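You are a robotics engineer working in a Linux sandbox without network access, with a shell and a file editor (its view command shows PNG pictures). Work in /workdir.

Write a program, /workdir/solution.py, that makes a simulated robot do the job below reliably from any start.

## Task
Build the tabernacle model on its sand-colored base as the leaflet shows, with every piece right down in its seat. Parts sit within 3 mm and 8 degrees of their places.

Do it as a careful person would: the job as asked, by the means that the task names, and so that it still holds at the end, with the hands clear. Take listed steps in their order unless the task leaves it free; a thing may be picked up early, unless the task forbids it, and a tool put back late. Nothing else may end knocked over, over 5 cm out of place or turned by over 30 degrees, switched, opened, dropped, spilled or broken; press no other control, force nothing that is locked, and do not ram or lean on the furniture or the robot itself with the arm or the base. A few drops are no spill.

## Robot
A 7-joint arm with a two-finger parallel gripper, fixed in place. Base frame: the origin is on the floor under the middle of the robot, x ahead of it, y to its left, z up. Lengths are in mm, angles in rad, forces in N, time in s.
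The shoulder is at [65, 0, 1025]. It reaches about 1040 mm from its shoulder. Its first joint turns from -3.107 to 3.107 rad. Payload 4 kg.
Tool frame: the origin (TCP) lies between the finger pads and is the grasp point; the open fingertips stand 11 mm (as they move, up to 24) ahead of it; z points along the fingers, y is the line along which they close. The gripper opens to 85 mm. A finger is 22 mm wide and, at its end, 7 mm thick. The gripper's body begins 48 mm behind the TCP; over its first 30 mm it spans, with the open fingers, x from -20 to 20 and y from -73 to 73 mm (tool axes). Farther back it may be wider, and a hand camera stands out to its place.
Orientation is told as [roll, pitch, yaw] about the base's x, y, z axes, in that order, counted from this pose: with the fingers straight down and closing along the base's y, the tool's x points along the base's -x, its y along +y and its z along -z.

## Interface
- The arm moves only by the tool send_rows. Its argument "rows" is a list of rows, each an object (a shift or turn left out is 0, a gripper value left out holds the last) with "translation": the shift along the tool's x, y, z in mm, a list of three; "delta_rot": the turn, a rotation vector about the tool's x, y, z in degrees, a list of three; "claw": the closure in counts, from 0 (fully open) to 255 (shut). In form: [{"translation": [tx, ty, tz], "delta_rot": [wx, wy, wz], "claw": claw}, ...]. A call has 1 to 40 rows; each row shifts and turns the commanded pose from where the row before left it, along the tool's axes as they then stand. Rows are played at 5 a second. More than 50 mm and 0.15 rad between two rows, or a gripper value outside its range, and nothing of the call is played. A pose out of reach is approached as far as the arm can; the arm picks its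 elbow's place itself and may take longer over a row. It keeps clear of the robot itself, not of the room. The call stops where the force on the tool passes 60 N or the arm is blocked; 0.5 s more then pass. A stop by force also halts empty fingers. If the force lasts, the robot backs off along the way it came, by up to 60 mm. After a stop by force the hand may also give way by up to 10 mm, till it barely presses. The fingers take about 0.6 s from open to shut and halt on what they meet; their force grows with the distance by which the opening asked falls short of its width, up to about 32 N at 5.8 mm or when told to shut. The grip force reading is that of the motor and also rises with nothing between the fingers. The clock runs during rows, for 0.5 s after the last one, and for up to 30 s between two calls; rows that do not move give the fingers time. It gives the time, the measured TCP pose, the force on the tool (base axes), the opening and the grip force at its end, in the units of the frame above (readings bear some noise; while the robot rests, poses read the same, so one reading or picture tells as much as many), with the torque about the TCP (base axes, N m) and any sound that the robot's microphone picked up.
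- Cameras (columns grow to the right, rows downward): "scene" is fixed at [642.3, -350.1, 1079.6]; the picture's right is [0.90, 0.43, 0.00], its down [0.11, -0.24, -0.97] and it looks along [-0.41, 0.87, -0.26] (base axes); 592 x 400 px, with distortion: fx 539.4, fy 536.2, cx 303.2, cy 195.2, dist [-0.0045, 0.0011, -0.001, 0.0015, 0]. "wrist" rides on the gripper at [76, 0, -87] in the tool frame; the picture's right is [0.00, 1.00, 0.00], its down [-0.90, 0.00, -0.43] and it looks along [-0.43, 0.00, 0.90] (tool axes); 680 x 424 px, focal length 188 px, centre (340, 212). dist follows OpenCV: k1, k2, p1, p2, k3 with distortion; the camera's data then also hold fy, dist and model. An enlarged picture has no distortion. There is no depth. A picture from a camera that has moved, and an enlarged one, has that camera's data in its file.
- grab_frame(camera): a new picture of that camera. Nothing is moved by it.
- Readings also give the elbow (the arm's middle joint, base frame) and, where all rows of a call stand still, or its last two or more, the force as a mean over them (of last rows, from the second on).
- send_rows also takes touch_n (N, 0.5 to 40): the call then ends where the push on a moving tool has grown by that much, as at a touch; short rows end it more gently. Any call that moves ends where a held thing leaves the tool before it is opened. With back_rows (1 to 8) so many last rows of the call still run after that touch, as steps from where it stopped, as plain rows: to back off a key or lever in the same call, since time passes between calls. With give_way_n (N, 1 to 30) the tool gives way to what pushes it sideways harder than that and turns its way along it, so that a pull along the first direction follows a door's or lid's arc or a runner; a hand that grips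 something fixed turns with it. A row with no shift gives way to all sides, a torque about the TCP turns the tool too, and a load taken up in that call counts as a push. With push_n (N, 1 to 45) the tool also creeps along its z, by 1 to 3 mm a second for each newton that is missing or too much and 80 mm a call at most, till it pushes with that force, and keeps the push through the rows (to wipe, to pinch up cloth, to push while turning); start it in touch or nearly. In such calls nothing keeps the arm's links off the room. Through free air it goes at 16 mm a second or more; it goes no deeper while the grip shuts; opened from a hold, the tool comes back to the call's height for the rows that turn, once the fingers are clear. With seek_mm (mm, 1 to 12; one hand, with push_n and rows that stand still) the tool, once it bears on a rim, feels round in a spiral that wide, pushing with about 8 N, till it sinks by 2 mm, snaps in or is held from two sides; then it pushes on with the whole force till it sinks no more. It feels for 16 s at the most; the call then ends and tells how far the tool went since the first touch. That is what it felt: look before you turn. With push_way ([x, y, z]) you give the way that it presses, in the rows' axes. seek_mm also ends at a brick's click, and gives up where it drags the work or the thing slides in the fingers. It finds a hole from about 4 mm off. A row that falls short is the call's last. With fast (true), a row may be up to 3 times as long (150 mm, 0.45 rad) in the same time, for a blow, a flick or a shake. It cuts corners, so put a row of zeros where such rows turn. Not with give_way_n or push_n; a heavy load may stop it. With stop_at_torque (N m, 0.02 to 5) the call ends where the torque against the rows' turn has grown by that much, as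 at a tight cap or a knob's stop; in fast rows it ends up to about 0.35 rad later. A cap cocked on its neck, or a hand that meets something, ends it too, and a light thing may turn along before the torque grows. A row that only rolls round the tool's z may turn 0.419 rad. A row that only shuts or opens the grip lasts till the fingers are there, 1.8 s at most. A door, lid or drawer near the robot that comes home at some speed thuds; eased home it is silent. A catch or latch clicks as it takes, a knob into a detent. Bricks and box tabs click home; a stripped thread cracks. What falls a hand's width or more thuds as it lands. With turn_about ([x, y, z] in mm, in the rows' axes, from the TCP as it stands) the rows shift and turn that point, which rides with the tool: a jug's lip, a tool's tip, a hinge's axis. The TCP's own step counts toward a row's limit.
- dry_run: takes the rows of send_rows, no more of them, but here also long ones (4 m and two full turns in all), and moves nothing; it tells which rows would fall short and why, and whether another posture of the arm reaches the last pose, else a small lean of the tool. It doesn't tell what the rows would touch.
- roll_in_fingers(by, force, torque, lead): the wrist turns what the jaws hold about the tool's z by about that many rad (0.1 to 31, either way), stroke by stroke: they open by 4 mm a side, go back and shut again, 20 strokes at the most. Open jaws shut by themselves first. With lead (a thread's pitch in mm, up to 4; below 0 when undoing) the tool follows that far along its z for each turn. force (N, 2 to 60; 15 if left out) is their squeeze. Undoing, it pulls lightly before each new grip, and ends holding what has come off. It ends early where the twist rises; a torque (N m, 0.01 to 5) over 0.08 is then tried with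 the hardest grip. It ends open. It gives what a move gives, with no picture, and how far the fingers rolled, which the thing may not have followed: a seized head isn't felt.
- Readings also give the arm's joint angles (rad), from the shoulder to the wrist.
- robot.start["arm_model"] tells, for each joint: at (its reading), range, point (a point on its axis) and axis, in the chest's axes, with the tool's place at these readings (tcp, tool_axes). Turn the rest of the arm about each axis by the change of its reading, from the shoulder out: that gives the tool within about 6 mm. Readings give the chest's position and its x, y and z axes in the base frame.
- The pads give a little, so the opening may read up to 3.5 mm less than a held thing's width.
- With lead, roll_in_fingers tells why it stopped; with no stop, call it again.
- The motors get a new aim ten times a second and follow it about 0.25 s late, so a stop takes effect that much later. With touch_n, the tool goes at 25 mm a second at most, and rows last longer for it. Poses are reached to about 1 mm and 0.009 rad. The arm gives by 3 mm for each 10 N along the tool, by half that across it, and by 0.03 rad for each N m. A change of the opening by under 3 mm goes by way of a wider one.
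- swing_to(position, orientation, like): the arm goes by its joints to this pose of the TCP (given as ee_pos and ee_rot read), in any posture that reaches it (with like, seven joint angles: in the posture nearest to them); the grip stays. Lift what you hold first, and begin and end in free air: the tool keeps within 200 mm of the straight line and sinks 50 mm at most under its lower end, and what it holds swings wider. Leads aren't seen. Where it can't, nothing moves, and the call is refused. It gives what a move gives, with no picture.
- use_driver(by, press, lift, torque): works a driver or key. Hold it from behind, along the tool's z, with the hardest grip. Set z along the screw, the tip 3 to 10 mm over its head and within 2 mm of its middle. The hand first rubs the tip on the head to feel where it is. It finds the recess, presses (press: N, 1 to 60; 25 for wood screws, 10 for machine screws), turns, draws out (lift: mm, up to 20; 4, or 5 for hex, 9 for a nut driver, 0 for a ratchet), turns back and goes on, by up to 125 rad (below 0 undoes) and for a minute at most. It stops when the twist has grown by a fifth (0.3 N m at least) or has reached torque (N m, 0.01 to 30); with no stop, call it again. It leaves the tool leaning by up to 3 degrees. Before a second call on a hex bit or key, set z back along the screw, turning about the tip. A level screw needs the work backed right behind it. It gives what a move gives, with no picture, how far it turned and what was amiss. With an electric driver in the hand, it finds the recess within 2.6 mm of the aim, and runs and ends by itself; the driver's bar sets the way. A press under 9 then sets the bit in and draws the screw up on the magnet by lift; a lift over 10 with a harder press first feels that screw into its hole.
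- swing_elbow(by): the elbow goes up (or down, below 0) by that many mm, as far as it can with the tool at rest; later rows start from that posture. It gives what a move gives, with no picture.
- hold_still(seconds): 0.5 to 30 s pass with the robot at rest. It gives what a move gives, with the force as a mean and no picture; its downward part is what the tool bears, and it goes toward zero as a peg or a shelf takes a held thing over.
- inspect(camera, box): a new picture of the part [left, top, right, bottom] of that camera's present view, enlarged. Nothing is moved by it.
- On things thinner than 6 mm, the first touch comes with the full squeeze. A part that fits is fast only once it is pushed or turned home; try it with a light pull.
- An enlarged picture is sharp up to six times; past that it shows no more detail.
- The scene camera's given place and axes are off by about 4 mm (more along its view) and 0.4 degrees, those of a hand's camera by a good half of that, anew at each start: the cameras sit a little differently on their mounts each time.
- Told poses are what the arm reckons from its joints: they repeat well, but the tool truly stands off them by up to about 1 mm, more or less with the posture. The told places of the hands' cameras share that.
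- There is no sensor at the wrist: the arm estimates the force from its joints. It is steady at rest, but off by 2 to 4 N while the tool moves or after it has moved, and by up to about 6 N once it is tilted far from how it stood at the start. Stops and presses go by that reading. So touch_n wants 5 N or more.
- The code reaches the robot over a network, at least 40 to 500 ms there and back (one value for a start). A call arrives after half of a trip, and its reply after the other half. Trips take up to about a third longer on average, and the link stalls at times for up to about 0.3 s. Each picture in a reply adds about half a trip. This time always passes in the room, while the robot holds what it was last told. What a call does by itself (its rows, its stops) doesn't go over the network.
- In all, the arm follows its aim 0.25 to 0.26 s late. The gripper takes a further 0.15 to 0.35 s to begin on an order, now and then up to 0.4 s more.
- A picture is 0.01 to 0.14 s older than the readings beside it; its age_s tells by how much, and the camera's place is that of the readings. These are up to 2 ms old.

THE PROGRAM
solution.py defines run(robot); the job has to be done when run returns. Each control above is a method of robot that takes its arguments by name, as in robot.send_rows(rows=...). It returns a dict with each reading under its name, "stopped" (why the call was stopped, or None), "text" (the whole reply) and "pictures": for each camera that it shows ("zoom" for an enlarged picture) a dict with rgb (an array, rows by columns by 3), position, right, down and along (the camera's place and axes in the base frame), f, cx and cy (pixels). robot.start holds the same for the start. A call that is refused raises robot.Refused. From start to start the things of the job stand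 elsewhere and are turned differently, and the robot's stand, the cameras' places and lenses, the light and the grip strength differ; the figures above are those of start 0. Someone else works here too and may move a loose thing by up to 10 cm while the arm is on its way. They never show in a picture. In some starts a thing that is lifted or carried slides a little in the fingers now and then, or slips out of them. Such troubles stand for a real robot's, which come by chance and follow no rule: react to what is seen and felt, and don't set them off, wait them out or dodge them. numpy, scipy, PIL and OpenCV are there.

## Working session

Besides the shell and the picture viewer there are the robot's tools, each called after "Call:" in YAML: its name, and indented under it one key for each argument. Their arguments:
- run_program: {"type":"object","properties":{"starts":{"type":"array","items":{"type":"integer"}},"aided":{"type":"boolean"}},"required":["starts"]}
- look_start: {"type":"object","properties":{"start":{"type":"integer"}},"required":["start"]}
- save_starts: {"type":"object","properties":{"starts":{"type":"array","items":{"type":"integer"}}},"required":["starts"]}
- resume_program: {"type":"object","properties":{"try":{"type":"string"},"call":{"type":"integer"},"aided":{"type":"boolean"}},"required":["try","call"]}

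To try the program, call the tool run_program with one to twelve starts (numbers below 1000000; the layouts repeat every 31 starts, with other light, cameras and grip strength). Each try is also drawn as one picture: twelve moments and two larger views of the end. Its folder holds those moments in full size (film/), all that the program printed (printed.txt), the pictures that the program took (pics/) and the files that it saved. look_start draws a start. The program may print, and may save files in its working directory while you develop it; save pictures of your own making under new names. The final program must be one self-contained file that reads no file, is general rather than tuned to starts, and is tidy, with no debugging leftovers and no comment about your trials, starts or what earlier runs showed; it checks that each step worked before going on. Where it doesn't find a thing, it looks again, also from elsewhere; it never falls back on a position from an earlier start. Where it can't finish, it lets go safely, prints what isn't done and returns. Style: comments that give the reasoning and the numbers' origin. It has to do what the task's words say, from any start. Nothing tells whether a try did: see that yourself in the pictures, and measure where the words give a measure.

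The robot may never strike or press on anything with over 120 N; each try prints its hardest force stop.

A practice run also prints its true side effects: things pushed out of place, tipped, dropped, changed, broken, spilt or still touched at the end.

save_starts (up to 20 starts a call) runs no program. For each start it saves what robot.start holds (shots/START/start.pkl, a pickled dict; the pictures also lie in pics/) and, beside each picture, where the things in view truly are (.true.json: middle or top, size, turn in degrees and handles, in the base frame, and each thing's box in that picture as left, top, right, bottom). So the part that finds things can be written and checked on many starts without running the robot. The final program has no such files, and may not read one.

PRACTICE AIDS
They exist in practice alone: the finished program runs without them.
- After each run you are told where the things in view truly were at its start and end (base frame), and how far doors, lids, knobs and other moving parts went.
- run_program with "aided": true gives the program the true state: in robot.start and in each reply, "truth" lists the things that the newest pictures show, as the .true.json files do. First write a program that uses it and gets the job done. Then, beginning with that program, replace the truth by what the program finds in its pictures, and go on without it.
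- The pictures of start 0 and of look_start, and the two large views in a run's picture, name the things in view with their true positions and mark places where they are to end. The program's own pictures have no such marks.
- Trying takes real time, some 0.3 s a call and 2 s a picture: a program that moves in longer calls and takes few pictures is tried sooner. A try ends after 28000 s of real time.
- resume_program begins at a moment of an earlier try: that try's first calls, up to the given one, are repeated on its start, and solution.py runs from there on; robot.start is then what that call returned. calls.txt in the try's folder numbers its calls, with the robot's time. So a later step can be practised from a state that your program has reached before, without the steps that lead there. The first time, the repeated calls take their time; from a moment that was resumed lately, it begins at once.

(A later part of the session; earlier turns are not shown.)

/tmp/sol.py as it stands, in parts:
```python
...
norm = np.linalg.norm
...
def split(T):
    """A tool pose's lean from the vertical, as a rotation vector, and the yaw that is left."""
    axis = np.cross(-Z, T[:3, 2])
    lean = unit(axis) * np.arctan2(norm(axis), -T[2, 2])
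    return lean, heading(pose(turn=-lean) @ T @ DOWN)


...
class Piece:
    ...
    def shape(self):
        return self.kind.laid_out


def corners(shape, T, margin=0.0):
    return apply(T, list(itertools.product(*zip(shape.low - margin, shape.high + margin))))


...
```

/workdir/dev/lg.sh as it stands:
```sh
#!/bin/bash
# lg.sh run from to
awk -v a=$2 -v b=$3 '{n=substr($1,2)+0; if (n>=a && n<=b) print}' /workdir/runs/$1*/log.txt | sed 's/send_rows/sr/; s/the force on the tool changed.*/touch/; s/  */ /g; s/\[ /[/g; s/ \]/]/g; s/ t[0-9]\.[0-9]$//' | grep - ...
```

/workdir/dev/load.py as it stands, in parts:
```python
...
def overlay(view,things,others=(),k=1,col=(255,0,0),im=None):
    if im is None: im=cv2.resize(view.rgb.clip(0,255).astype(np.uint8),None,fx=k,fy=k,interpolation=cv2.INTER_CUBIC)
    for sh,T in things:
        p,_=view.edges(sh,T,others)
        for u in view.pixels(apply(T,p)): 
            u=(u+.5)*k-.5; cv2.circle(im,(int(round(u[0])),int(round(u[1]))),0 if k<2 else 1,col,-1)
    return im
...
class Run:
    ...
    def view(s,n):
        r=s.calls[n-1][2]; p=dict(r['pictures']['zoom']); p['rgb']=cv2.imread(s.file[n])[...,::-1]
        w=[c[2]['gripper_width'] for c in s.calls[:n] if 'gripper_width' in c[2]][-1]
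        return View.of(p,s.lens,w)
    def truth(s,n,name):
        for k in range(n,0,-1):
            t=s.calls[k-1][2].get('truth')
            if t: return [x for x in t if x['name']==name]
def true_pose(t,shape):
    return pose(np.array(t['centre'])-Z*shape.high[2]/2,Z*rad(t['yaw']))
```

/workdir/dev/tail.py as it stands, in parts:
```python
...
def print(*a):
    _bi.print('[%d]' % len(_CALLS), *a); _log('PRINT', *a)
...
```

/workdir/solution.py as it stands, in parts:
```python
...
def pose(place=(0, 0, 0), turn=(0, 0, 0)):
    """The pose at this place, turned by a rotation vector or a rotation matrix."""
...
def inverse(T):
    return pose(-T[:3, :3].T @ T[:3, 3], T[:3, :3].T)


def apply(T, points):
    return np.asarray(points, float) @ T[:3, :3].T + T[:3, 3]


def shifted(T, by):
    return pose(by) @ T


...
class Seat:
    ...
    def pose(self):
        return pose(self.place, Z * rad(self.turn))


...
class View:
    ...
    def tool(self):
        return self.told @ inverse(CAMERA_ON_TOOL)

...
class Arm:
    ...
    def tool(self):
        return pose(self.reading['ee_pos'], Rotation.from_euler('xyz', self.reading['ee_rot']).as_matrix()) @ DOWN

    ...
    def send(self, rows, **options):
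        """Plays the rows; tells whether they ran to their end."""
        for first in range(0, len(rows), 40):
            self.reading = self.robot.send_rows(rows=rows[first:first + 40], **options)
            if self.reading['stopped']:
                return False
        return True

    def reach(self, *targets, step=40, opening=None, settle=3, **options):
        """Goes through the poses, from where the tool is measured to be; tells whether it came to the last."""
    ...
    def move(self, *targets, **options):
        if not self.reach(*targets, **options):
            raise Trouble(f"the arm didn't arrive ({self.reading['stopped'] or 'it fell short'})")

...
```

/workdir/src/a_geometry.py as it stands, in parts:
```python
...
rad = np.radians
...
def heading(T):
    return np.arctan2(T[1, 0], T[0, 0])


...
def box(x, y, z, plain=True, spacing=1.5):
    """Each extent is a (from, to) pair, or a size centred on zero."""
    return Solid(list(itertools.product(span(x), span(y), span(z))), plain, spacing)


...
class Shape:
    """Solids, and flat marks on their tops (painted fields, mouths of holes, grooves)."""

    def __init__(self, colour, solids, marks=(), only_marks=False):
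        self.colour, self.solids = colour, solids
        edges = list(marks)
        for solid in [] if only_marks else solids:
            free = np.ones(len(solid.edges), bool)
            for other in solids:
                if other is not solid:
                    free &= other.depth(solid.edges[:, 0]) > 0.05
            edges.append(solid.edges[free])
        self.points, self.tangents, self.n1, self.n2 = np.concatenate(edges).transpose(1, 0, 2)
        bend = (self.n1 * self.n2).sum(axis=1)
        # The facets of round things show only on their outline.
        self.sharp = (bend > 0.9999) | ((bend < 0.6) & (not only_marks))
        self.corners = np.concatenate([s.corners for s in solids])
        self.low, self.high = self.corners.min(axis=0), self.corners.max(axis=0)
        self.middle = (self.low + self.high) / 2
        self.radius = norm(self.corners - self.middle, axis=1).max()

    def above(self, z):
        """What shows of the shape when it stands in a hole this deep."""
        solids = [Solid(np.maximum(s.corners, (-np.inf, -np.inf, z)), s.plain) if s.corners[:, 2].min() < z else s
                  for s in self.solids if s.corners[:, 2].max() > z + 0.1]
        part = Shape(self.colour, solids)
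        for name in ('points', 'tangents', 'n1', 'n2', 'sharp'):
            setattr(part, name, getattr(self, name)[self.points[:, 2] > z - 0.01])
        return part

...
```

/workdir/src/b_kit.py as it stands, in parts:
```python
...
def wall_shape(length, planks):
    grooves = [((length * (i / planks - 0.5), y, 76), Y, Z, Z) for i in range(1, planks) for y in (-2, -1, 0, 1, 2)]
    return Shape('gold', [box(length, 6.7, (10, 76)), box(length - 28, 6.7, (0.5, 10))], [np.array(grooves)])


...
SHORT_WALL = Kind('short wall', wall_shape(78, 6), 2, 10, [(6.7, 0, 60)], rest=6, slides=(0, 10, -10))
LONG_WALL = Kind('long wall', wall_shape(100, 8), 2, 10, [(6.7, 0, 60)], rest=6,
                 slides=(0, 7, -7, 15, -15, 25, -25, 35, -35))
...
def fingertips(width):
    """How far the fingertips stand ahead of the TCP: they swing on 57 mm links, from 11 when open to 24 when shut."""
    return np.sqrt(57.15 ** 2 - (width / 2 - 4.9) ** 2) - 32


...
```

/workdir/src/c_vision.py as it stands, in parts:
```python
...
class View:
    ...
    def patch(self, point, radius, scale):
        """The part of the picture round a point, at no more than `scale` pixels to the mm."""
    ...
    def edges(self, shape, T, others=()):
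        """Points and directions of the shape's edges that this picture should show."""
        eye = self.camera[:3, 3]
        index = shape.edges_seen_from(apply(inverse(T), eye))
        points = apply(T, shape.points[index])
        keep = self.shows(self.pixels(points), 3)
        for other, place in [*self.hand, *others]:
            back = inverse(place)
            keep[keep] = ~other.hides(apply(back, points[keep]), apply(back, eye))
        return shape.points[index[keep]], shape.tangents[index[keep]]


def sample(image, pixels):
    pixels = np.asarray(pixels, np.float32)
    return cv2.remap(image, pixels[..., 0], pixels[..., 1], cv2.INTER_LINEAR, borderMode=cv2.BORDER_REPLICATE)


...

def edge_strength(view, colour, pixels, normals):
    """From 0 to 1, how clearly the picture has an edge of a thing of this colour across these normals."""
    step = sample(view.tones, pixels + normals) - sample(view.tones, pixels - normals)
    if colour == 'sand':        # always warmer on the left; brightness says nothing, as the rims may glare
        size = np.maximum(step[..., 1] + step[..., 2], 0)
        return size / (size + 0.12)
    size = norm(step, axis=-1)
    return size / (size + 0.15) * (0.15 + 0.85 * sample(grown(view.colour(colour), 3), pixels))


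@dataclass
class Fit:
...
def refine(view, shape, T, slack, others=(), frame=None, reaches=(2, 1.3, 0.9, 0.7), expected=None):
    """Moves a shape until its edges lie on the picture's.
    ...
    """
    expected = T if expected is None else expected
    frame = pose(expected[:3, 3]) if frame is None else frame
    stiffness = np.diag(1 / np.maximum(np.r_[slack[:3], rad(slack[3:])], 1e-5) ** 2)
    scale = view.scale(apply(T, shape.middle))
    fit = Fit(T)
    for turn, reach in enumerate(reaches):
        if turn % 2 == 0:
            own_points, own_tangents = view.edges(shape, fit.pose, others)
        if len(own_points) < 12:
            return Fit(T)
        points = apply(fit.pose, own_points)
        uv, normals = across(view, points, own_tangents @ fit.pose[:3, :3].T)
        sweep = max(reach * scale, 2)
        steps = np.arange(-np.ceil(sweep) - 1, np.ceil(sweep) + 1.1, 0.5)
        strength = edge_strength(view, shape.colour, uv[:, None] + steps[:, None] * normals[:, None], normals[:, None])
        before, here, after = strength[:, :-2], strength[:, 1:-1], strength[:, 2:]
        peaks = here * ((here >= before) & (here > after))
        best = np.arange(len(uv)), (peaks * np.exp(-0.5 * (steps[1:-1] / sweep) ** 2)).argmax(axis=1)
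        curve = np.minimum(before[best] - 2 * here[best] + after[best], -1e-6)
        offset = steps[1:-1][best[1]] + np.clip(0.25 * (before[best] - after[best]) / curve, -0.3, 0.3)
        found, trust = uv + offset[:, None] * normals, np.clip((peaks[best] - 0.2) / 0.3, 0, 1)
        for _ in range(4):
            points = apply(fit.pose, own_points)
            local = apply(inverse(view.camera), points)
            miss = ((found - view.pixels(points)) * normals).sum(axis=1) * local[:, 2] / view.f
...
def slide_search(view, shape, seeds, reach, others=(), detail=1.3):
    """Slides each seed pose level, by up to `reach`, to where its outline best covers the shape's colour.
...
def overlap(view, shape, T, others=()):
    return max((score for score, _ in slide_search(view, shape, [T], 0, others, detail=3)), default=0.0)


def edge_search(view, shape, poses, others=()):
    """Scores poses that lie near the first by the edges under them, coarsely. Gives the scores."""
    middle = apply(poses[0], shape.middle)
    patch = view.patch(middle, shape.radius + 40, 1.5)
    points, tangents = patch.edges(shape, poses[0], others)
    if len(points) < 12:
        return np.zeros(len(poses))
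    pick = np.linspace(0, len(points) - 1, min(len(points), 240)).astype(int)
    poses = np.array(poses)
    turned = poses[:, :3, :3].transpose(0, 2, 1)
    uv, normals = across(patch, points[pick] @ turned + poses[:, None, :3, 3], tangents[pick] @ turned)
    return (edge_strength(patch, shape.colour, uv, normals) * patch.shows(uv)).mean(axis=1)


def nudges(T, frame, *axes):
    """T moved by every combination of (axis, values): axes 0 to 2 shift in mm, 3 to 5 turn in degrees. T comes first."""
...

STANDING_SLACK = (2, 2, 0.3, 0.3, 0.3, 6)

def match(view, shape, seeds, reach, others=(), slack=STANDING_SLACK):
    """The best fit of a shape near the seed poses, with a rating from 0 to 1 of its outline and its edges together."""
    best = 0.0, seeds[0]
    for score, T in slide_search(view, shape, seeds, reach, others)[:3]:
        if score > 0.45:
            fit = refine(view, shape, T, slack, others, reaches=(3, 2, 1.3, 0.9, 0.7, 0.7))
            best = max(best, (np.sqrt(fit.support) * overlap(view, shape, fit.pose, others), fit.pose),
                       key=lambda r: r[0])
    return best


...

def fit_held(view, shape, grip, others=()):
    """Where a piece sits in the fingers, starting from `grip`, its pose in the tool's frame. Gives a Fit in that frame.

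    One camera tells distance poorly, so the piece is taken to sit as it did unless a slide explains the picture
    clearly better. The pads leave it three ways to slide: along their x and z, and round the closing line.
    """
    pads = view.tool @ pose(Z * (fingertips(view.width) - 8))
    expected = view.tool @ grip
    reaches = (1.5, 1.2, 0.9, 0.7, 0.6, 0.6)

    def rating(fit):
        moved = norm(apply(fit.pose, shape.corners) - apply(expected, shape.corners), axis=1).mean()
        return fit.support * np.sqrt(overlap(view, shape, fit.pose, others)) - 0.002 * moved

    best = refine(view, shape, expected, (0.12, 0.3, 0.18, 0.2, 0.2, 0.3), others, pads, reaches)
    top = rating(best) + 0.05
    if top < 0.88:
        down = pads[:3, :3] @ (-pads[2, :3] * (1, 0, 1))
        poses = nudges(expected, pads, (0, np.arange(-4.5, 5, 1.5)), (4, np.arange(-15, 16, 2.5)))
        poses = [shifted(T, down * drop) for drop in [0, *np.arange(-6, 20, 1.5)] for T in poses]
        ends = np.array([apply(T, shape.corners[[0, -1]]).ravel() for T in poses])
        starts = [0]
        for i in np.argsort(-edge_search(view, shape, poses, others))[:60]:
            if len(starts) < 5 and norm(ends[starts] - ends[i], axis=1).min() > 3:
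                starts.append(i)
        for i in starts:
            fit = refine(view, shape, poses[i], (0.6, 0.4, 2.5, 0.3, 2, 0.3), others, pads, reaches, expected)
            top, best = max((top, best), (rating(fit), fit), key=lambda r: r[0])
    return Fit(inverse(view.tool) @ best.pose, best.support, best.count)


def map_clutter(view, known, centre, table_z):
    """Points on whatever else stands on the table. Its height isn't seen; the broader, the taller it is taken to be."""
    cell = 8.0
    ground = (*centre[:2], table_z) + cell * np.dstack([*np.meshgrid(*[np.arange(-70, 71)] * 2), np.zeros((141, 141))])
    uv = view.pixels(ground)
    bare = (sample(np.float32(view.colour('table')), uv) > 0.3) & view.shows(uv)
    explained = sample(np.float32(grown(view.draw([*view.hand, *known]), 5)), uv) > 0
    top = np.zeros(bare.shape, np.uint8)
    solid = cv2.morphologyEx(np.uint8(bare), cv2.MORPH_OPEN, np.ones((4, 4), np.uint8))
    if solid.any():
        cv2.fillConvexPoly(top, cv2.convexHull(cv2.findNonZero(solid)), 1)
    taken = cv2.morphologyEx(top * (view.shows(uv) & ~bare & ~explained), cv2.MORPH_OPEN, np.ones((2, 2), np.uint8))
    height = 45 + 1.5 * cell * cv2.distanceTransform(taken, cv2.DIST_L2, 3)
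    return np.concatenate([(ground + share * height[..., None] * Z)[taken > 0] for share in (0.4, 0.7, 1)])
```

```bash
cd /workdir && cat > dev/ins.py <<'E'
import sys,re,glob
for d in sorted(glob.glob('/workdir/runs/'+sys.argv[1]+'*')):
    L=open(d+'/log.txt',errors='ignore').read().split('\n'); out=[]; cur=None; pend=None
    for l in L:
        m=re.search(r'PLAN (.*?) cost.*tilt (\d+).*lean ([\d.]+)/([\d.]+)',l)
        if m: cur=[m.group(1).split()[-1] if 'altar' not in l else m.group(1)[:6],'t%s l%s'%(m.group(2),m.group(4)) if m.group(2)!='0' or m.group(4)!='0.0' else '']; out.append(cur)
        if "'touch_n': 12" in l: pend='T' if 'stopped' in l else ''; F=re.search(r'F \[(.*?)\]',l).group(1).split(', ')[2]
        m=re.search(r'misfit \[(.*?)\] \[(.*?)\]',l)
        if m and pend is not None:
            a=[float(x) for x in m.group(2).split()]; t=float(m.group(1).split()[2]); cur.append('%s(%.1f %.1f %.1f)'%(pend,*a)+('' if pend else 'F'+F)); pend=None
        elif m: last=m
        if 'CHECK' in l: cur.append('ok' if 'True' in l else 'BAD['+' '.join(last.group(1).split())+']')
    print(d.split('/')[-1],' | '.join(' '.join(x for x in c if x) for c in out if len(c)>2)); print()
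E
python dev/ins.py 011
```

```text
011_start0 chest T(-0.1 -0.3 6.9) T(-0.4 -0.1 6.3) T(-0.1 -0.2 6.9) | cover T(-0.2 0.2 11.7) (0.5 -0.0 -0.2)F0.9 ok | lampstand (0.4 0.3 -0.1)F3.5 ok | table (-0.1 1.1 -1.2)F3.5 ok | incens (0.3 -0.2 -0.3)F2.0 ok | pillar (0.4 -0.1 -1.4)F0.9 ok | pillar T(0.0 0.0 7.1) (-0.3 0.5 -0.9)F2.5 ok | pillar (-0.1 -0.3 0.4)F4.0 ok | pillar (0.6 -0.0 -0.6)F5.1 ok | veil (0.8 0.4 -0.8)F2.4 ok | screen (-0.6 0.3 -0.9)F2.1 ok | bronze (0.2 -0.4 -0.2)F1.9 ok | basin (-0.2 -0.1 -0.8)F-0.7 ok | wall T(-0.0 -0.1 7.4) T(-0.1 -0.7 7.4) (-0.1 -0.6 0.2)F4.1 ok | wall (-0.2 0.1 0.3)F1.8 ok | wall T(-23.6 0.6 16.5) T(-0.5 -0.0 7.6) T(0.6 -0.2 7.5) T(-0.5 0.0 6.8)

011_start2 chest (-0.3 -0.2 -0.9)F3.4 ok | cover (-0.2 0.3 -0.1)F5.1 ok | lampstand (-0.1 0.2 0.3)F7.3 ok | table T(-0.3 0.1 7.1) T(-0.5 -0.3 6.5) T(0.1 0.1 7.0) | incens T(-0.2 -0.1 15.0) T(-0.0 0.2 8.7) (-0.2 0.3 0.8)F6.1 ok | pillar (-0.1 0.1 0.6)F6.2 ok | pillar (0.6 -0.7 -0.1)F5.9 ok | pillar (-0.1 -0.3 0.8)F4.0 ok | pillar (0.2 0.2 -0.4)F4.3 ok | veil (0.2 0.1 -1.1)F2.5 ok | screen (0.1 -0.2 -1.3)F2.4 ok | bronze (-0.3 -0.1 -0.3)F2.6 ok | foot (0.1 0.2 0.8)F7.7 BAD[0.34 2.44 1.5] | basin (0.3 0.3 -0.9)F3.2 ok | wall (-0.1 -0.1 -0.8)F2.2 ok | wall (0.3 -0.2 -0.6)F2.8 ok | wall T(-0.8 0.1 11.3) T(-0.3 -0.2 10.2) T(0.2 1.2 9.5) T(-0.1 0.7 9.2) | wall t20 l0.0 (0.8 0.2 0.2)F6.3 ok

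011_start3 chest T(0.0 0.5 7.1) T(-0.2 0.3 6.5) (-0.2 0.4 -0.9)F4.6 ok | cover (-0.1 -0.1 0.1)F2.8 ok | lampstand (-0.2 -0.1 -0.2)F3.6 ok | table (-0.8 0.1 -0.8)F2.8 ok | incens (-0.1 0.1 0.2)F4.8 ok | pillar (-0.3 0.4 0.6)F4.4 ok | pillar (0.4 0.1 1.2)F4.3 ok | pillar (0.0 0.5 -0.3)F3.9 ok | pillar (0.2 0.3 0.8)F2.9 ok | veil (0.6 0.2 -1.4)F2.2 ok | bronze (-0.2 -0.3 -0.7)F3.2 ok | foot (0.7 0.3 1.6)F6.3 ok | basin (0.3 -0.0 -1.4)F2.7 ok | wall T(-0.4 0.2 5.9) T(0.1 0.2 6.9) T(0.2 0.5 6.8) | wall (1.1 1.5 15.8)F0.6 (-0.4 0.0 -1.0)F2.3 ok | wall (0.6 -0.3 -0.0)F2.4 ok | wall T(-0.8 1.2 10.5) T(1.4 1.0 11.3) T(-0.7 1.0 10.6) T(2.2 0.3 10.5)

011_start4 chest (-0.2 0.4 -0.6)F4.8 ok | cover (0.3 0.3 0.2)F6.2 ok | lampstand (0.1 0.4 0.3)F6.5 ok | table (0.1 0.3 0.1)F3.9 ok | incens (0.1 0.3 -0.1)F3.5 ok | pillar (0.2 0.3 -0.6)F4.9 ok | pillar (-0.1 -0.1 0.9)F7.3 ok | pillar (-0.4 -0.1 0.2)F5.2 ok | pillar T(0.1 0.6 6.5) (-0.3 -0.2 -1.1)F4.7 ok | veil (0.2 0.2 -1.5)F2.7 ok | screen (-0.2 -0.8 -1.2)F3.3 ok | bronze (0.1 -0.0 -0.1)F3.1 ok | foot (0.3 -0.4 0.3)F5.8 BAD[0.43 2.31 1.65] | basin (0.3 0.3 -1.1)F3.3 ok | wall T(0.7 0.7 7.2) T(-0.3 0.0 6.4) (-0.4 -0.3 -1.3)F1.6 ok | wall (0.1 -0.0 -0.9)F4.0 ok | wall (-0.4 -0.2 -1.3)F1.9 ok

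011_start6 chest T(-0.3 0.4 6.9) (-0.3 0.2 -0.4)F3.7 ok | cover (-0.8 0.6 -0.1)F4.2 ok | lampstand (0.1 -0.1 -0.0)F4.0 ok | table (0.1 -0.3 -0.8)F3.4 ok | incens (-0.2 0.5 0.1)F4.0 ok | pillar (-0.5 0.2 1.0)F4.7 ok | pillar (-0.0 -0.1 -0.1)F3.7 ok | pillar (-0.1 -0.0 -0.2)F3.6 ok | pillar (0.6 0.2 -1.0)F2.2 ok | veil (0.3 0.1 -1.1)F1.4 ok | screen (-0.1 0.3 -1.0)F2.3 ok | bronze T(-0.4 -0.4 6.4) T(-0.5 0.0 7.1) (-0.4 -0.3 -0.8)F2.5 ok | foot (-0.1 0.3 0.4)F4.9 BAD[0.49 2.53 1.62] | wall (0.6 -0.1 0.6)F4.9 ok | wall t0 l0.4 (-0.9 0.1 1.3)F3.3 ok | wall t20 l0.0 (-0.0 0.2 -0.9)F1.5 ok | wall t38 l0.0 (-0.2 0.2 -0.2)F2.0 BAD[0.04 2.06 0.39]

011_start7 chest T(-0.2 0.4 6.8) (-0.1 -0.1 -0.8)F1.8 ok | cover (-0.1 0.0 0.1)F5.5 ok | lampstand (0.1 0.1 0.6)F4.3 ok | table (0.1 1.4 -1.3)F2.9 ok | incens (0.3 0.2 -0.5)F1.9 ok | pillar t10 l0.0 (-0.7 -0.4 -0.3)F2.5 BAD[0.79 2.13 0.84] | pillar (0.1 0.1 -0.3)F3.2 ok | pillar t10 l0.0 T(-0.1 -0.1 -0.9) BAD[0.12 2.49 0.51] | pillar t10 l0.0 T(-0.5 -0.9 -2.3) ok | veil (0.3 0.3 -0.9)F2.2 ok | screen (0.2 -0.1 -1.4)F2.6 ok | bronze (-0.0 0.1 -0.2)F3.7 ok | foot (0.3 0.1 0.1)F2.2 ok | basin (-0.2 -0.4 -1.4)F2.0 ok | wall (0.4 0.2 0.6)F3.5 ok | wall t10 l3.2 (7.0 0.5 1.7)F4.0 (-0.9 -0.3 0.4)F3.7 ok | wall t0 l3.1 (0.3 0.1 0.3)F4.0 BAD[0.05 8.87 0.89] | wall t38 l0.0 (0.1 0.4 -0.8)F1.8 ok
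```

```bash
cd /workdir && dev/lg.sh 011_start4 88 108 " base 0.[89]"; echo; dev/lg.sh 011_start3 12 45 "sr" | grep -i "screen\|veil\|FOUND"; echo; dev/lg.sh 011_start6 12 60 "sr" | grep -i "basin\|foot\|bronze"; grep -a "held" runs/011_start[02347]/log.txt runs/011_start6/log.txt | awk '{print}' | python -c "
import sys,re,numpy as np
for l in sys.stdin:
    m=re.search(r'dfoot \[(.*?)\] drot \[(.*?)\]',l)
    if m:
        a=np.array(m.group(1).split(),float); b=np.array(m.group(2).split(),float)
        if np.linalg.norm(a)>1.6 or np.linalg.norm(b)>1.5: print(l[8:16],re.sub(' +',' ',l.split(':',1)[1]).strip())
"
```

```text
[88] held ark cover 0.86 114 dfoot [-0.06 -0.03 -0.03] drot [0.06 -0.04 -0.15]
[88] misfit [0.4 0.22 0.13] [0.29 0.29 0.22]
[89] sr 3 {} [545.8, 140.4, 813.7] F [-0.5, 2.2, 1.1] w 15.2 q7 -0.257 
[90] sr 10 {} [545.6, 140.2, 865.5] F [0.5, 1.4, -0.4] w 15.2 q7 -0.26 
[91] misfit [0.26 -1.83 0.27] [-0.04 0.24 -1.83]
[91] CHECK ark cover True
[91] PLAN lampstand cost 0.2 w4.8 tilt 0 slide 0 lean 0.0/0.0 t0.1 rt203 [492.38 -177.05 738.97]
[92] sr 16 {} [493.8, -176.6, 852.6] F [0.1, 1.8, 0.6] w 16.4 q7 0.035 
[93] match lampstand 0.87 [492.08 -177.26 738.95 -0.12 0.09 152.96] moved [-0.3 -0.21]
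[94] sr 2 {} [491.6, -177.3, 843.0] F [-0.3, 1.2, 1.1] w 16.4 q7 0.04 
[95] sr 13 {'touch_n': 9} [492.3, -177.2, 795.9] F [0.0, -0.1, 0.8] w 16.4 q7 0.059 
[96] sr 3 {} [492.3, -177.2, 795.9] F [-0.1, 0.0, 0.9] w 4.8 q7 0.059 
[97] sr 4 {'touch_n': 20} [492.3, -177.3, 812.3] F [0.3, 0.3, -0.4] w 4.8 q7 0.052 
[98] sr 24 {} [500.3, -156.1, 908.2] F [-0.4, 1.5, 0.3] w 0.0 q7 0.148 stopped in row 8: the held thing left the tool; the commanded pose is now the m
[98] PRINT lampstand: the arm didn't arrive (stopped in row 8: the held thing left the tool; the commanded pose is now the measured one)
[99] sr 3 {} [500.2, -156.3, 908.1] F [-0.2, 1.7, 0.4] w 10.0 q7 0.148 
[100] sr 4 {} [500.2, -156.3, 908.1] F [0.0, 1.7, 0.2] w 10.0 q7 0.148 
[101] sr 11 {} [459.5, 21.2, 1051.0] F [0.3, 0.5, 0.3] w 85.2 q7 0.002 
[103] match lampstand 0.70 [492.89 -177.07 738.97 -0.07 0.3 152.96] moved [-0.53 -2.86]
[103] FOUND lampstand [492.89 -177.07 738.97] 153.0
[103] PLAN lampstand cost 0.2 w4.8 tilt 0 slide 0 lean 0.0/0.0 t0.0 rt226 [492.89 -177.07 738.97]
[104] sr 14 {} [494.0, -175.9, 850.5] F [0.5, 1.6, 0.7] w 16.8 q7 0.033 
[105] match lampstand 0.87 [492.39 -177.74 738.93 -0.09 0.02 153.] moved [-0.5 -0.67]
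[106] sr 2 {} [491.7, -178.1, 842.9] F [-0.7, 1.8, 1.3] w 16.8 q7 0.033 
[107] sr 13 {'touch_n': 9} [492.5, -177.4, 796.4] F [0.4, 1.7, 0.8] w 16.8 q7 0.049 
[108] sr 3 {} [492.7, -177.0, 796.4] F [0.6, 1.3, 0.0] w 4.8 q7 0.042 

[14] match veil 0.57 [118.07 546.22 744.81 -0.51 0.19 128.55] moved [7.67 6.57]
[14] FOUND veil [118.07 546.22 744.81] 128.6
[15] match door screen 0.47 [150.9 572.25 744.86 -0.35 -0.41 127.45] moved [6.65 6.26]
[16] FOUND bronze altar [383.27 381.04 738.98] 48.5
[24] FOUND laver foot [547.95 182.03 738.95] -14.6
[32] FOUND bread table [345.89 417.21 738.84] 126.4
[32] FOUND lampstand [436.81 328.36 738.98] 22.1
[33] FOUND ark cover [279.41 369.3 738.78] 106.9
[34] FOUND ark chest [188.65 440.23 738.74] 13.3
[34] FOUND pillar [587.57 271.47 744.98] 17.8
[34] FOUND pillar [619.4 301.47 744.99] 16.3
[34] FOUND long wall [282.58 674.66 744.89] 127.4
[34] FOUND incense altar [493.41 180.49 738.84] 47.0
[34] FOUND pillar [651.15 331.54 744.99] 13.7
[34] FOUND long wall [250.52 647.85 744.84] 127.7
[34] FOUND pillar [683.08 361.72 745.] -16.6
[34] FOUND long wall [217.42 622.25 744.74] 127.9
[35] FOUND short wall [183.98 597.25 744.71] 128.2
[36] FOUND long wall [315.76 699.94 744.92] 127.5

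[16] match bronze altar 0.47 [354.04 365.75 739.84 0.3 -0.05 38.96] moved [0.13 -16.38]
[16] match laver basin 0.31 [354.25 366.38 744.1 -0.03 0.03 0.63] moved [0.33 -16.13]
[21] match laver foot 0.68 [546.41 313.86 740.05 -0.18 -0.16 6.91] moved [1.6 -2.6]
[21] FOUND laver foot [546.41 313.86 740.05] 6.9
[21] match bronze altar 0.31 [149.57 741.66 740.08 0.03 -0.1 52.4] moved [13.16 9.01]
[31] match bronze altar 0.51 [354.49 364.84 739.98 -0.01 -0.04 39.09] moved [-15.03 -6.81]
[31] match laver basin 0.30 [357.06 362.51 744.11 0.05 0.04 2.58] moved [-12.76 -9.22]
[31] FOUND bronze altar [354.49 364.84 739.98] 39.1
[60] held ark chest 0.85 231 dfoot [-1.35 0.16 0.9] drot [-0.26 -0.4 0.1]
_start0/ [129] held bread table 0.71 183 dfoot [ 0.64 -0.01 1. ] drot [ 0.08 3.61 -0.1 ] t1.2
_start0/ [157] held pillar 0.82 133 dfoot [-0.21 0.08 2.03] drot [0.25 0.15 0. ] t1.2
_start0/ [369] held long wall 0.82 224 dfoot [-20.31 0.11 -7.21] drot [ 0.1 -15.16 -0.25] t1.1
_start0/ [407] held long wall 0.85 253 dfoot [-7.94 0.17 1.43] drot [-0.06 -5.49 -0.21] t1.3
_start2/ [56] held ark chest 0.86 233 dfoot [-0.12 -0.37 4.54] drot [-0.08 -0.52 0.16] t1.2
_start2/ [73] held ark cover 0.82 114 dfoot [-1.42 -0.45 0.85] drot [-0.06 -1.09 0.12] t1.1
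_start2/ [218] held pillar 0.83 130 dfoot [-0.75 -0.64 1.38] drot [ 0.2 -0.47 0.01] t1.0
_start2/ [235] held veil 0.82 175 dfoot [-0.36 0.01 1.76] drot [-0.31 -0.3 -0.12] t1.2
_start2/ [253] held door screen 0.85 175 dfoot [-0.86 -0.05 1.59] drot [-0.26 -0.49 -0.18] t1.4
_start2/ [270] held bronze altar 0.89 289 dfoot [-0.16 -0.32 3.27] drot [-0.01 0.28 -0.02] t1.3
_start2/ [363] held long wall 0.67 252 dfoot [ 4.61 -0.59 -1.56] drot [0.26 3.26 0.19] t1.2
_start2/ [407] held long wall 0.83 177 dfoot [1.52 0.07 1.41] drot [-0.12 1.05 0.35] t1.2
_start3/ [72] held ark chest 0.83 231 dfoot [-0.84 -0.09 1.37] drot [-0.01 0.07 -0.11] t1.1
_start3/ [99] held ark cover 0.77 142 dfoot [-2.05 -0. 1.64] drot [-0.03 -2.55 0.03] t0.8
_start3/ [139] held bread table 0.70 155 dfoot [0.52 0.01 0.67] drot [-0.04 1.94 0.05] t1.1
_start3/ [237] held veil 0.78 182 dfoot [-0.6 -0.49 1.98] drot [ 0.47 0.53 -0.13] t1.1
_start3/ [282] held bronze altar 0.86 305 dfoot [-1.34 -0.06 1.37] drot [ 0.08 0.28 -0.01] t1.4
_start3/ [333] held short wall 0.87 229 dfoot [-1.08 -0.36 1.73] drot [ 0.36 -0.32 0.04] t1.3
_start3/ [405] held long wall 0.75 150 dfoot [ 0.6 -0.12 -1.67] drot [-0.01 0.28 0.12] t1.3
_start3/ [410] held long wall 0.63 252 dfoot [ 5.67 -0.69 -0.83] drot [ 0.63 4.79 -0.22] t1.4
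_start3/ [413] held long wall 0.56 252 dfoot [ 5.22 0.05 -1.71] drot [-0.03 4.85 -0.1 ] t1.3
_start3/ [416] held long wall 0.58 258 dfoot [ 3.01 0.15 -0.98] drot [-0.21 3.17 -0.01] t1.3
_start3/ [421] held long wall 0.57 251 dfoot [ 2.68 0.15 -1.18] drot [-0.07 2.86 -0.36] t1.1
_start3/ [449] held long wall 0.78 251 dfoot [-9.12 0.07 -2.35] drot [-0.03 -7.17 -0. ] t1.3
_start4/ [65] held ark chest 0.87 233 dfoot [-0.77 0.07 4.78] drot [0.03 0.57 0.03] t1.2
_start4/ [213] held pillar 0.78 133 dfoot [-0.82 -0.05 1.5 ] drot [ 0.27 -0.39 -0. ] t1.2
_start4/ [235] held veil 0.84 182 dfoot [-0.28 -0.4 1.91] drot [ 0.55 0.13 -0.17] t1.0
_start4/ [238] held veil 0.86 163 dfoot [-0.42 -0.03 3.9 ] drot [ 0. -0.48 0.09] t1.1
_start4/ [252] held door screen 0.75 182 dfoot [-0.43 0.16 1.56] drot [ 0.03 0.05 -0.21] t0.9
_start4/ [328] held short wall 0.78 229 dfoot [-0.1 0.05 2. ] drot [ 0.02 -0.5 -0.12] t1.3
_start4/ [372] held long wall 0.80 269 dfoot [ 0.56 -0.1 2.34] drot [ 0.17 0.28 -0.27] t1.4
_start7/ [120] held bread table 0.71 180 dfoot [1.57 0. 0.34] drot [-0.02 3.77 0.04] t1.1
_start7/ [168] held pillar 0.80 134 dfoot [-0.14 -0.6 1.55] drot [0.16 0.07 0.03] t1.1
_start7/ [198] held pillar 0.77 134 dfoot [-0.54 -0.53 1.61] drot [ 0.06 -0.1 0.03] t1.2
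_start7/ [467] held door screen 0.78 181 dfoot [-0.9 -0.33 1.35] drot [-0.02 0.18 -0.11] t1.5
_start7/ [554] held long wall 0.79 234 dfoot [-9.56 -1.25 -1.11] drot [ 0.58 -7.34 -0.09] t1.3
_start7/ [557] held long wall 0.85 143 dfoot [ 3.81 -0.03 2.72] drot [-0.06 3.51 0.26] t1.2
_start7/ [560] held long wall 0.86 235 dfoot [-6.31 -0.05 1.17] drot [ 0.13 -4.03 -0.35] t1.0
_start6/ [60] held ark chest 0.85 231 dfoot [-1.35 0.16 0.9 ] drot [-0.26 -0.4 0.1 ] t1.3
_start6/ [102] held lampstand 0.82 197 dfoot [ 0.36 -0.03 3.37] drot [0.06 0.46 0.01] t1.1
_start6/ [117] held bread table 0.70 232 dfoot [-1.33 0.08 1.37] drot [-0.1 -0.58 0.05] t1.3
_start6/ [220] held veil 0.71 183 dfoot [-1.21 -0.26 1.43] drot [ 0.32 0.29 -0.17] t1.0
_start6/ [237] held door screen 0.79 181 dfoot [-1.33 -0.29 1.57] drot [ 0.24 0.17 -0.08] t1.2
```

```bash
cd /workdir && cat src/[a-e]_*.py > solution.py && cat >> solution.py <<'E'

def run(robot):
    np.set_printoptions(suppress=True, precision=1)
    arm = Arm(robot); T0 = arm.tool.copy()
    T0[:3, 3] = (264.3, 571.4, 804.9)
    def show(tag):
        r = arm.reading
        print(tag, apply(inverse(T0), arm.tool[:3, 3]), 'F', np.array(r['force']) @ T0[:3, :3], 't', r['time'], (r['stopped'] or '')[:40])
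    arm.move(T0, step=3); show('start')
    arm.reach(shifted(T0, -Z * 4), step=2); show('4')
    for i in range(8):
        arm.send([{'translation': [0, 0, 1.2]}, {}, {}]); show('step')
        if arm.reading['force'][2] > 28: break
    for off in ((0, 0), (1.2, 0), (0, -1.5), (-2.5, 2.5)):
        for name, opt in (('seek', dict(push_n=10, seek_mm=3)), ('give', dict(push_n=10, give_way_n=1))):
            arm.reach(shifted(arm.tool, Z * (804.9 - arm.tool[2, 3])), step=4)
            arm.reach(T0 @ pose((*off, 0)), step=3, settle=2)
            arm.reach(T0 @ pose((*off, 14)), step=2, touch_n=7); show('%s touch' % (off,))
            arm.send([{}] * 8, **opt); show('   ' + name); print('      ', [l for l in arm.reading['text'].split('\n') if ':' not in l or 'seek' in l or 'felt' in l][:2])
E
```

```text
(no output)
```

Call:
resume_program:
  try: "011_start0"
  call: 51

```text
start 0: the program ran to its end; ended at 197 s after 42 calls; force stops 0; side effects: tb ark is still touched; picture: runs/012_start0/film.png
truly, at the start (base frame, mm): tabernacle base middle [354.0, 498.0, 749.0], turned -39.0 degrees; long wall middle [114.0, 630.0, 784.0], turned -46.0 degrees; long wall middle [144.0, 659.0, 784.0], turned -46.0 degrees; long wall middle [174.0, 688.0, 784.0], turned -46.0 degrees; long wall middle [204.0, 718.0, 784.0], turned -46.0 degrees; short wall middle [84.0, 600.0, 784.0], turned -46.0 degrees; pillar middle [492.0, 271.0, 786.0], turned -38.0 degrees; pillar middle [519.0, 305.0, 786.0], turned -38.0 degrees; veil middle [24.0, 541.0, 776.0], turned -46.0 degrees; pillar middle [546.0, 340.0, 786.0], turned -38.0 degrees; pillar middle [574.0, 375.0, 786.0], turned -38.0 degrees; door screen middle [54.0, 571.0, 776.0],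 turned -46.0 degrees; ark chest middle [309.0, 287.0, 755.0], turned 89.0 degrees; winged ark cover middle [150.0, 435.0, 755.0], turned -119.0 degrees; incense altar middle [241.0, 460.0, 760.0], turned -118.0 degrees; bronze altar middle [416.0, 141.0, 758.0], turned 102.0 degrees
truly, at the end (base frame, mm): tabernacle base middle [355.0, 495.0, 749.0], turned -39.0 degrees; long wall middle [114.0, 630.0, 784.0], turned -46.0 degrees; long wall middle [144.0, 659.0, 784.0], turned -46.0 degrees; long wall middle [174.0, 688.0, 784.0], turned -46.0 degrees; long wall middle [204.0, 718.0, 784.0], turned -46.0 degrees; short wall middle [84.0, 600.0, 784.0], turned -46.0 degrees; pillar middle [492.0, 271.0, 786.0], turned -38.0 degrees; pillar middle [519.0, 305.0, 786.0], turned -38.0 degrees; veil middle [24.0, 541.0, 776.0], turned -46.0 degrees; pillar middle [546.0, 340.0, 786.0], turned -38.0 degrees; pillar middle [574.0, 375.0, 786.0], turned -38.0 degrees; door screen middle [54.0, 571.0, 776.0], turned -46.0 degrees; ark chest middle [265.0, 569.0, 763.0], turned 140.0 degrees; winged ark cover middle [150.0, 435.0, 755.0], turned -119.0 degrees; incense altar middle [241.0, 460.0, 760.0], turned -118.0 degrees; bronze altar middle [416.0, 141.0, 758.0], turned 102.0 degrees
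start [-0.5  0.3 -0.2] F [-1.   1.   1.2] t 88.4 
4 [0.7 0.2 3.6] F [-1.  -0.2 -0.2] t 90.3 
step [ 0.  -0.3  5.8] F [-0.   0.4  0.1] t 91.6 
step [ 0.2 -0.   5.7] F [-2.5  0.3 -2.1] t 92.9 
step [ 0.1 -0.   5.9] F [-2.3  0.9 -2.7] t 94.2 
step [ 0.  -0.1  6. ] F [-4.2  0.7 -4.8] t 95.6 
step [-0.  -0.1  6.1] F [-4.6  0.9 -5.3] t 96.9 
step [-0.1 -0.1  9. ] F [-1.3  0.   1. ] t 98.2 
step [ 0.  -0.1 11.9] F [-2.2 -0.5 -0. ] t 99.5 
step [ 0.1  0.1 13.3] F [-2.2  0.5 -1.4] t 100.8 
(0, 0) touch [ 0.2 -0.2 13.7] F [-0.4 -0.  -0.2] t 107.1 
   seek [-2.2  1.6 13.2] F [-0.6  0.7 -1.4] t 116.7 stopped in row 8: it sank and bears agai
       []
(0, 0) touch [0.  0.3 4.8] F [-1.1 -0.2  0.5] t 122.1 stopped in row 6: the force on the tool 
   give [-2.1  1.2 12.7] F [ 2.6 -1.3 -0.1] t 124.4 
       []
(1.2, 0) touch [ 1.3 -0.1  3.9] F [-0.6 -1.2  0.9] t 129.8 stopped in row 6: the force on the tool 
   seek [-2.5  1.4 13.9] F [-0.8 -0.1 -0.3] t 138.3 stopped in row 8: it sank and bears agai
       []
(1.2, 0) touch [ 1.9 -0.4  3.8] F [-0.1 -0.  -0.2] t 143.8 stopped in row 6: the force on the tool 
   give [ 2.  -0.2  4. ] F [-1.1  0.3 -8.9] t 146.1 
       []
(0, -1.5) touch [-1.1 -0.4  5.2] F [0.1 1.1 0.3] t 150.8 stopped in row 5: the force on the tool 
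   seek [-2.4  1.2 14. ] F [-0.9  0.2 -0.6] t 156.7 stopped in row 8: it sank and bears agai
       []
(0, -1.5) touch [ 0.2 -1.7  4.1] F [-1.3  1.7  0.4] t 162.1 stopped in row 6: the force on the tool 
   give [-1.6  0.2  5.7] F [ -1.9   0.4 -10. ] t 164.4 
       []
(-2.5, 2.5) touch [-3.   0.9 13.6] F [ 1.8 -3.5 -0.7] t 170.7 
   seek [-2.3  1.3 14.1] F [-2.7 -3.5 -6.2] t 188.3 
       []
(-2.5, 2.5) touch [-2.6  2.1 12.9] F [ 0.4 -0.8  0.3] t 194.6 
   give [-2.2  1.7 14.1] F [-0.7  0.4 -9.9] t 196.9 
       []
```

```bash
cd /workdir && python - <<'E'
def sub(p,*pairs):
    s=open(p).read()
    for a,b in pairs:
        assert a in s,(p,a); s=s.replace(a,b)
    open(p,'w').write(s)
sub('src/a_geometry.py',
('''    """Solids, and flat marks on their tops (painted fields, mouths of holes, grooves)."""

    def __init__(self, colour, solids, marks=(), only_marks=False):
        self.colour, self.solids = colour, solids
        edges = list(marks)
''','''    """Solids, with flat marks on their tops (painted fields, mouths of holes) and grooves at a regular pitch."""

    def __init__(self, colour, solids, marks=(), only_marks=False, grooves=(), pitch=0.0):
        self.colour, self.solids, self.pitch = colour, solids, pitch
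        edges = [*grooves, *marks]
'''),
('''        bend = (self.n1''','''        self.thin = np.arange(len(self.points)) < sum(map(len, grooves))
        bend = (self.n1'''),
("part = Shape(self.colour, solids)","part = Shape(self.colour, solids, pitch=self.pitch)"),
("'n2', 'sharp'):","'n2', 'sharp', 'thin'):"))
sub('src/b_kit.py',
('''    grooves = [((length * (i / planks - 0.5), y, 76), Y, Z, Z) for i in range(1, planks) for y in (-2, -1, 0, 1, 2)]
    return Shape('gold', [box(length, 6.7, (10, 76)), box(length - 28, 6.7, (0.5, 10))], [np.array(grooves)])
''','''    """Seen from the hand a wall is little more than its top, so its ends and the grooves there get many samples."""
    lines = [np.array([((x, y, 76), Y, Z, Z) for y in np.linspace(-1.8, 1.8, 8)])
             for x in np.linspace(-length / 2, length / 2, planks + 1)]
    return Shape('gold', [box(length, 6.7, (10, 76), spacing=4), box(length - 28, 6.7, (0.5, 10), spacing=4)],
                 [lines[0], lines[-1]] * 2, grooves=lines[1:-1], pitch=length / planks)
'''))
sub('src/c_vision.py',
('''        """Points and directions of the shape's edges that this picture should show."""''','''        """Points and directions of the shape's edges that this picture should show, and which are grooves."""'''),
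("return shape.points[index[keep]], shape.tangents[index[keep]]","return shape.points[index[keep]], shape.tangents[index[keep]], shape.thin[index[keep]]"),
('''def edge_strength(view, colour, pixels, normals):
    """From 0 to 1, how clearly the picture has an edge of a thing of this colour across these normals."""
''','''def edge_strength(view, colour, pixels, normals, thin):
    """From 0 to 1, how clearly the picture has an edge of a thing of this colour across these normals.

    Where `thin`, the edge is a dark line and not a step.
    """
'''),
('''    size = norm(step, axis=-1)
''','''    size = norm(step, axis=-1)
    if thin.any():
        left, middle, right = (sample(view.tones, pixels + side * normals)[..., 0] for side in (-2.5, 0, 2.5))
        size = np.where(thin, 2 * np.maximum((left + right) / 2 - 0.3 * abs(left - right) - middle, 0), size)
'''),
("own_points, own_tangents = view.edges","own_points, own_tangents, thin = view.edges"),
("""        strength = edge_strength(view, shape.colour, uv[:, None] + steps[:, None] * normals[:, None], normals[:, None])
""","""        strength = edge_strength(view, shape.colour, uv[:, None] + steps[:, None] * normals[:, None],
                                 normals[:, None], thin[:, None])
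"""),
("points, tangents = patch.edges","points, tangents, thin = patch.edges"),
("(edge_strength(patch, shape.colour, uv, normals) *","(edge_strength(patch, shape.colour, uv, normals, thin[pick]) *"),
('''    for score, T in slide_search(view, shape, seeds, reach, others)[:3]:
        if score > 0.45:
            fit = refine(view, shape, T, slack, others, reaches=(3, 2, 1.3, 0.9, 0.7, 0.7))
            best = max(best, (np.sqrt(fit.support) * overlap(view, shape, fit.pose, others), fit.pose),
                       key=lambda r: r[0])
    return best
''','''    starts = [T for score, T in slide_search(view, shape, seeds, reach, others)[:3] if score > 0.4]
    if shape.pitch and starts:      # an outline seen edge on tells little about the place along the length
        starts += [starts[0] @ pose(X * shape.pitch * i / 3) for i in range(-5, 6) if i]
    for T in starts:
        fit = refine(view, shape, T, slack, others, reaches=(3, 2, 1.3, 0.9, 0.7, 0.7))
        best = max(best, (rating(view, shape, fit, others), fit.pose), key=lambda r: r[0])
    return best
'''),
('''STANDING_SLACK = ''','''def rating(view, shape, fit, others):
    """From 0 to 1, how well a fit's edges and outline together agree with the picture."""
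    weight = 0.5 if shape.pitch else 1      # a wall's end faces mirror the room and seldom look golden
    return fit.support ** (1.5 - weight) * overlap(view, shape, fit.pose, others) ** weight


STANDING_SLACK = '''),
('''    """The best fit of a shape near the seed poses, with a rating from 0 to 1 of its outline and its edges together."""''','''    """The best fit of a shape near the seed poses: its rating and its pose."""'''))
s=open('src/c_vision.py').read()
a=s.index('def fit_held('); b=s.index('def map_clutter(')
s=s[:a]+'''def fit_held(view, shape, grip, others=()):
    """Where a piece sits in the fingers, starting from `grip`, its pose in the tool's frame. Gives a Fit in that frame.

    One camera tells distance poorly, so the simplest account that fits is taken: the piece sits as it did; or its
    weight has slid it down; or a knock has also shifted it along the pads and turned it round the closing line.
    """
    pads = view.tool @ pose(Z * (fingertips(view.width) - 8))
    expected = view.tool @ grip
    upright = pose(pads[:3, 3], Z * heading(pads))
    drops = (2, np.arange(-21, 7, 1.5))
    accounts = [(0.0, (0.12, 0.3, 0.25, 0.2, 0.15, 0.3), [], 1),
                (0.02, (0.12, 0.3, 3, 0.2, 0.15, 0.3), [drops], 3),
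                (0.1, (0.6, 0.4, 2.5, 0.3, 2, 0.3), [drops, (0, np.arange(-4.5, 5, 1.5)), (4, np.arange(-15, 16, 2.5))], 6)]
    best, top = None, -1
    for doubt, slack, axes, tries in accounts:
        if top > 0.92 - doubt:
            break
        poses = nudges(expected, upright, *axes)
        ends = np.array([apply(T, shape.corners[[0, -1]]).ravel() for T in poses])
        starts = [0]
        for i in np.argsort(-edge_search(view, shape, poses, others))[:60]:
            if len(starts) < tries and norm(ends[starts] - ends[i], axis=1).min() > 3:
                starts.append(i)
        for i in starts:
            fit = refine(view, shape, poses[i], slack, others, upright, (1.5, 1.2, 0.9, 0.7, 0.6, 0.6), expected)
            score = fit.support * np.sqrt(overlap(view, shape, fit.pose, others)) - doubt
            if score > top:
                best, top = fit, score
    return Fit(inverse(view.tool) @ best.pose, best.support, best.count)


'''+s[b:]
open('src/c_vision.py','w').write(s)
sub('dev/load.py',("p,_=view.edges(sh,T,others)","p=view.edges(sh,T,others)[0]"))
E
cat > dev/t_wall.py <<'E'
from load import *
rng=np.random.default_rng(0)
for name in ('011_start0','011_start2','011_start3','011_start4','011_start6'):
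  r=Run(name); L=r.log.split('\n')
  for i,l in enumerate(L):
    m=re.search(r'\[(\d+)\]   match (\w+) wall ([\d.]+) \[([^\]]*)\]',l)
    if not m or not any('PLAN' in x for x in L[i-4:i]): continue
    n=int(m.group(1)); k=LONG_WALL if m.group(2)=='long' else SHORT_WALL; s=np.array(m.group(4).split(),float)
    v=r.view(n); tr=[t for t in r.truth(n,'long wall')+r.truth(n,'short wall') if t['tilt']<3]
    t=min(tr,key=lambda t:norm(np.array(t['centre'])-s[:3]-38*Z))
    if abs(t['centre'][2]-784)>1: continue
    dz=r.base[2,3]-758
    T=shifted(true_pose(t,k.shape),Z*dz); others=[((LONG_WALL if 'long' in o['name'] else SHORT_WALL).laid_out,true_pose(o,k.shape)) for o in tr if o is not t]
    out=[]; t0=time.time()
    for off in ((0,0),(11,3),(-9,-4)):
        S=T@pose((*off,0)); ra,P=match(v,k.laid_out,[S@pose(turn=Z*rad(y)) for y in (0,-5,5,-12,12)],15,others)
        out.append('%.2f %s'%(ra,(inverse(T)@P)[:3,3].round(1)))
    alt=[rating(v,k.laid_out,refine(v,k.laid_out,P@pose(X*d*k.shape.pitch),STANDING_SLACK,others),others) for d in (-1,1)]
    print(name[-1],n,m.group(2),*out,np.array(alt),'t%.1f'%((time.time()-t0)/3))
E
cd dev && python t_wall.py
```

```text
0 313 short 0.76 [-1.3  0.1 -0.2] 0.75 [-1.3  0.1 -0.2] 0.75 [-1.2  0.1 -0.3] [0.47 0.55] t2.2
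0 340 long 0.70 [-1.2 -0.5 -0.2] 0.69 [-1.  -0.5 -0.3] 0.69 [-1.  -0.5 -0.3] [0.49 0.55] t2.4
0 357 long 0.75 [-1.9 -0.3 -0.3] 0.75 [-1.9 -0.3 -0.3] 0.75 [-1.9 -0.2 -0.3] [0.48 0.55] t2.4
0 388 long 0.75 [-1.5 -0.6 -0.3] 0.75 [-1.5 -0.6 -0.4] 0.75 [-1.5 -0.6 -0.4] [0.49 0.69] t2.4
0 401 long 0.65 [-1.8 -0.3 -0.3] 0.66 [-1.8 -0.4 -0.3] 0.65 [-1.8 -0.3 -0.3] [0.48 0.57] t2.4Traceback (most recent call last):
  File "/workdir/dev/t_wall.py", line 4, in <module>
    r=Run(name); L=r.log.split('\n')
  File "/workdir/dev/load.py", line 26, in __init__
    s.start,s.calls=pickle.load(open(s.dir+'/calls.pkl','rb'))
                                ~~~~^^^^^^^^^^^^^^^^^^^^^^^^^
FileNotFoundError: [Errno 2] No such file or directory: '/workdir/runs/011_start2/calls.pkl'
```

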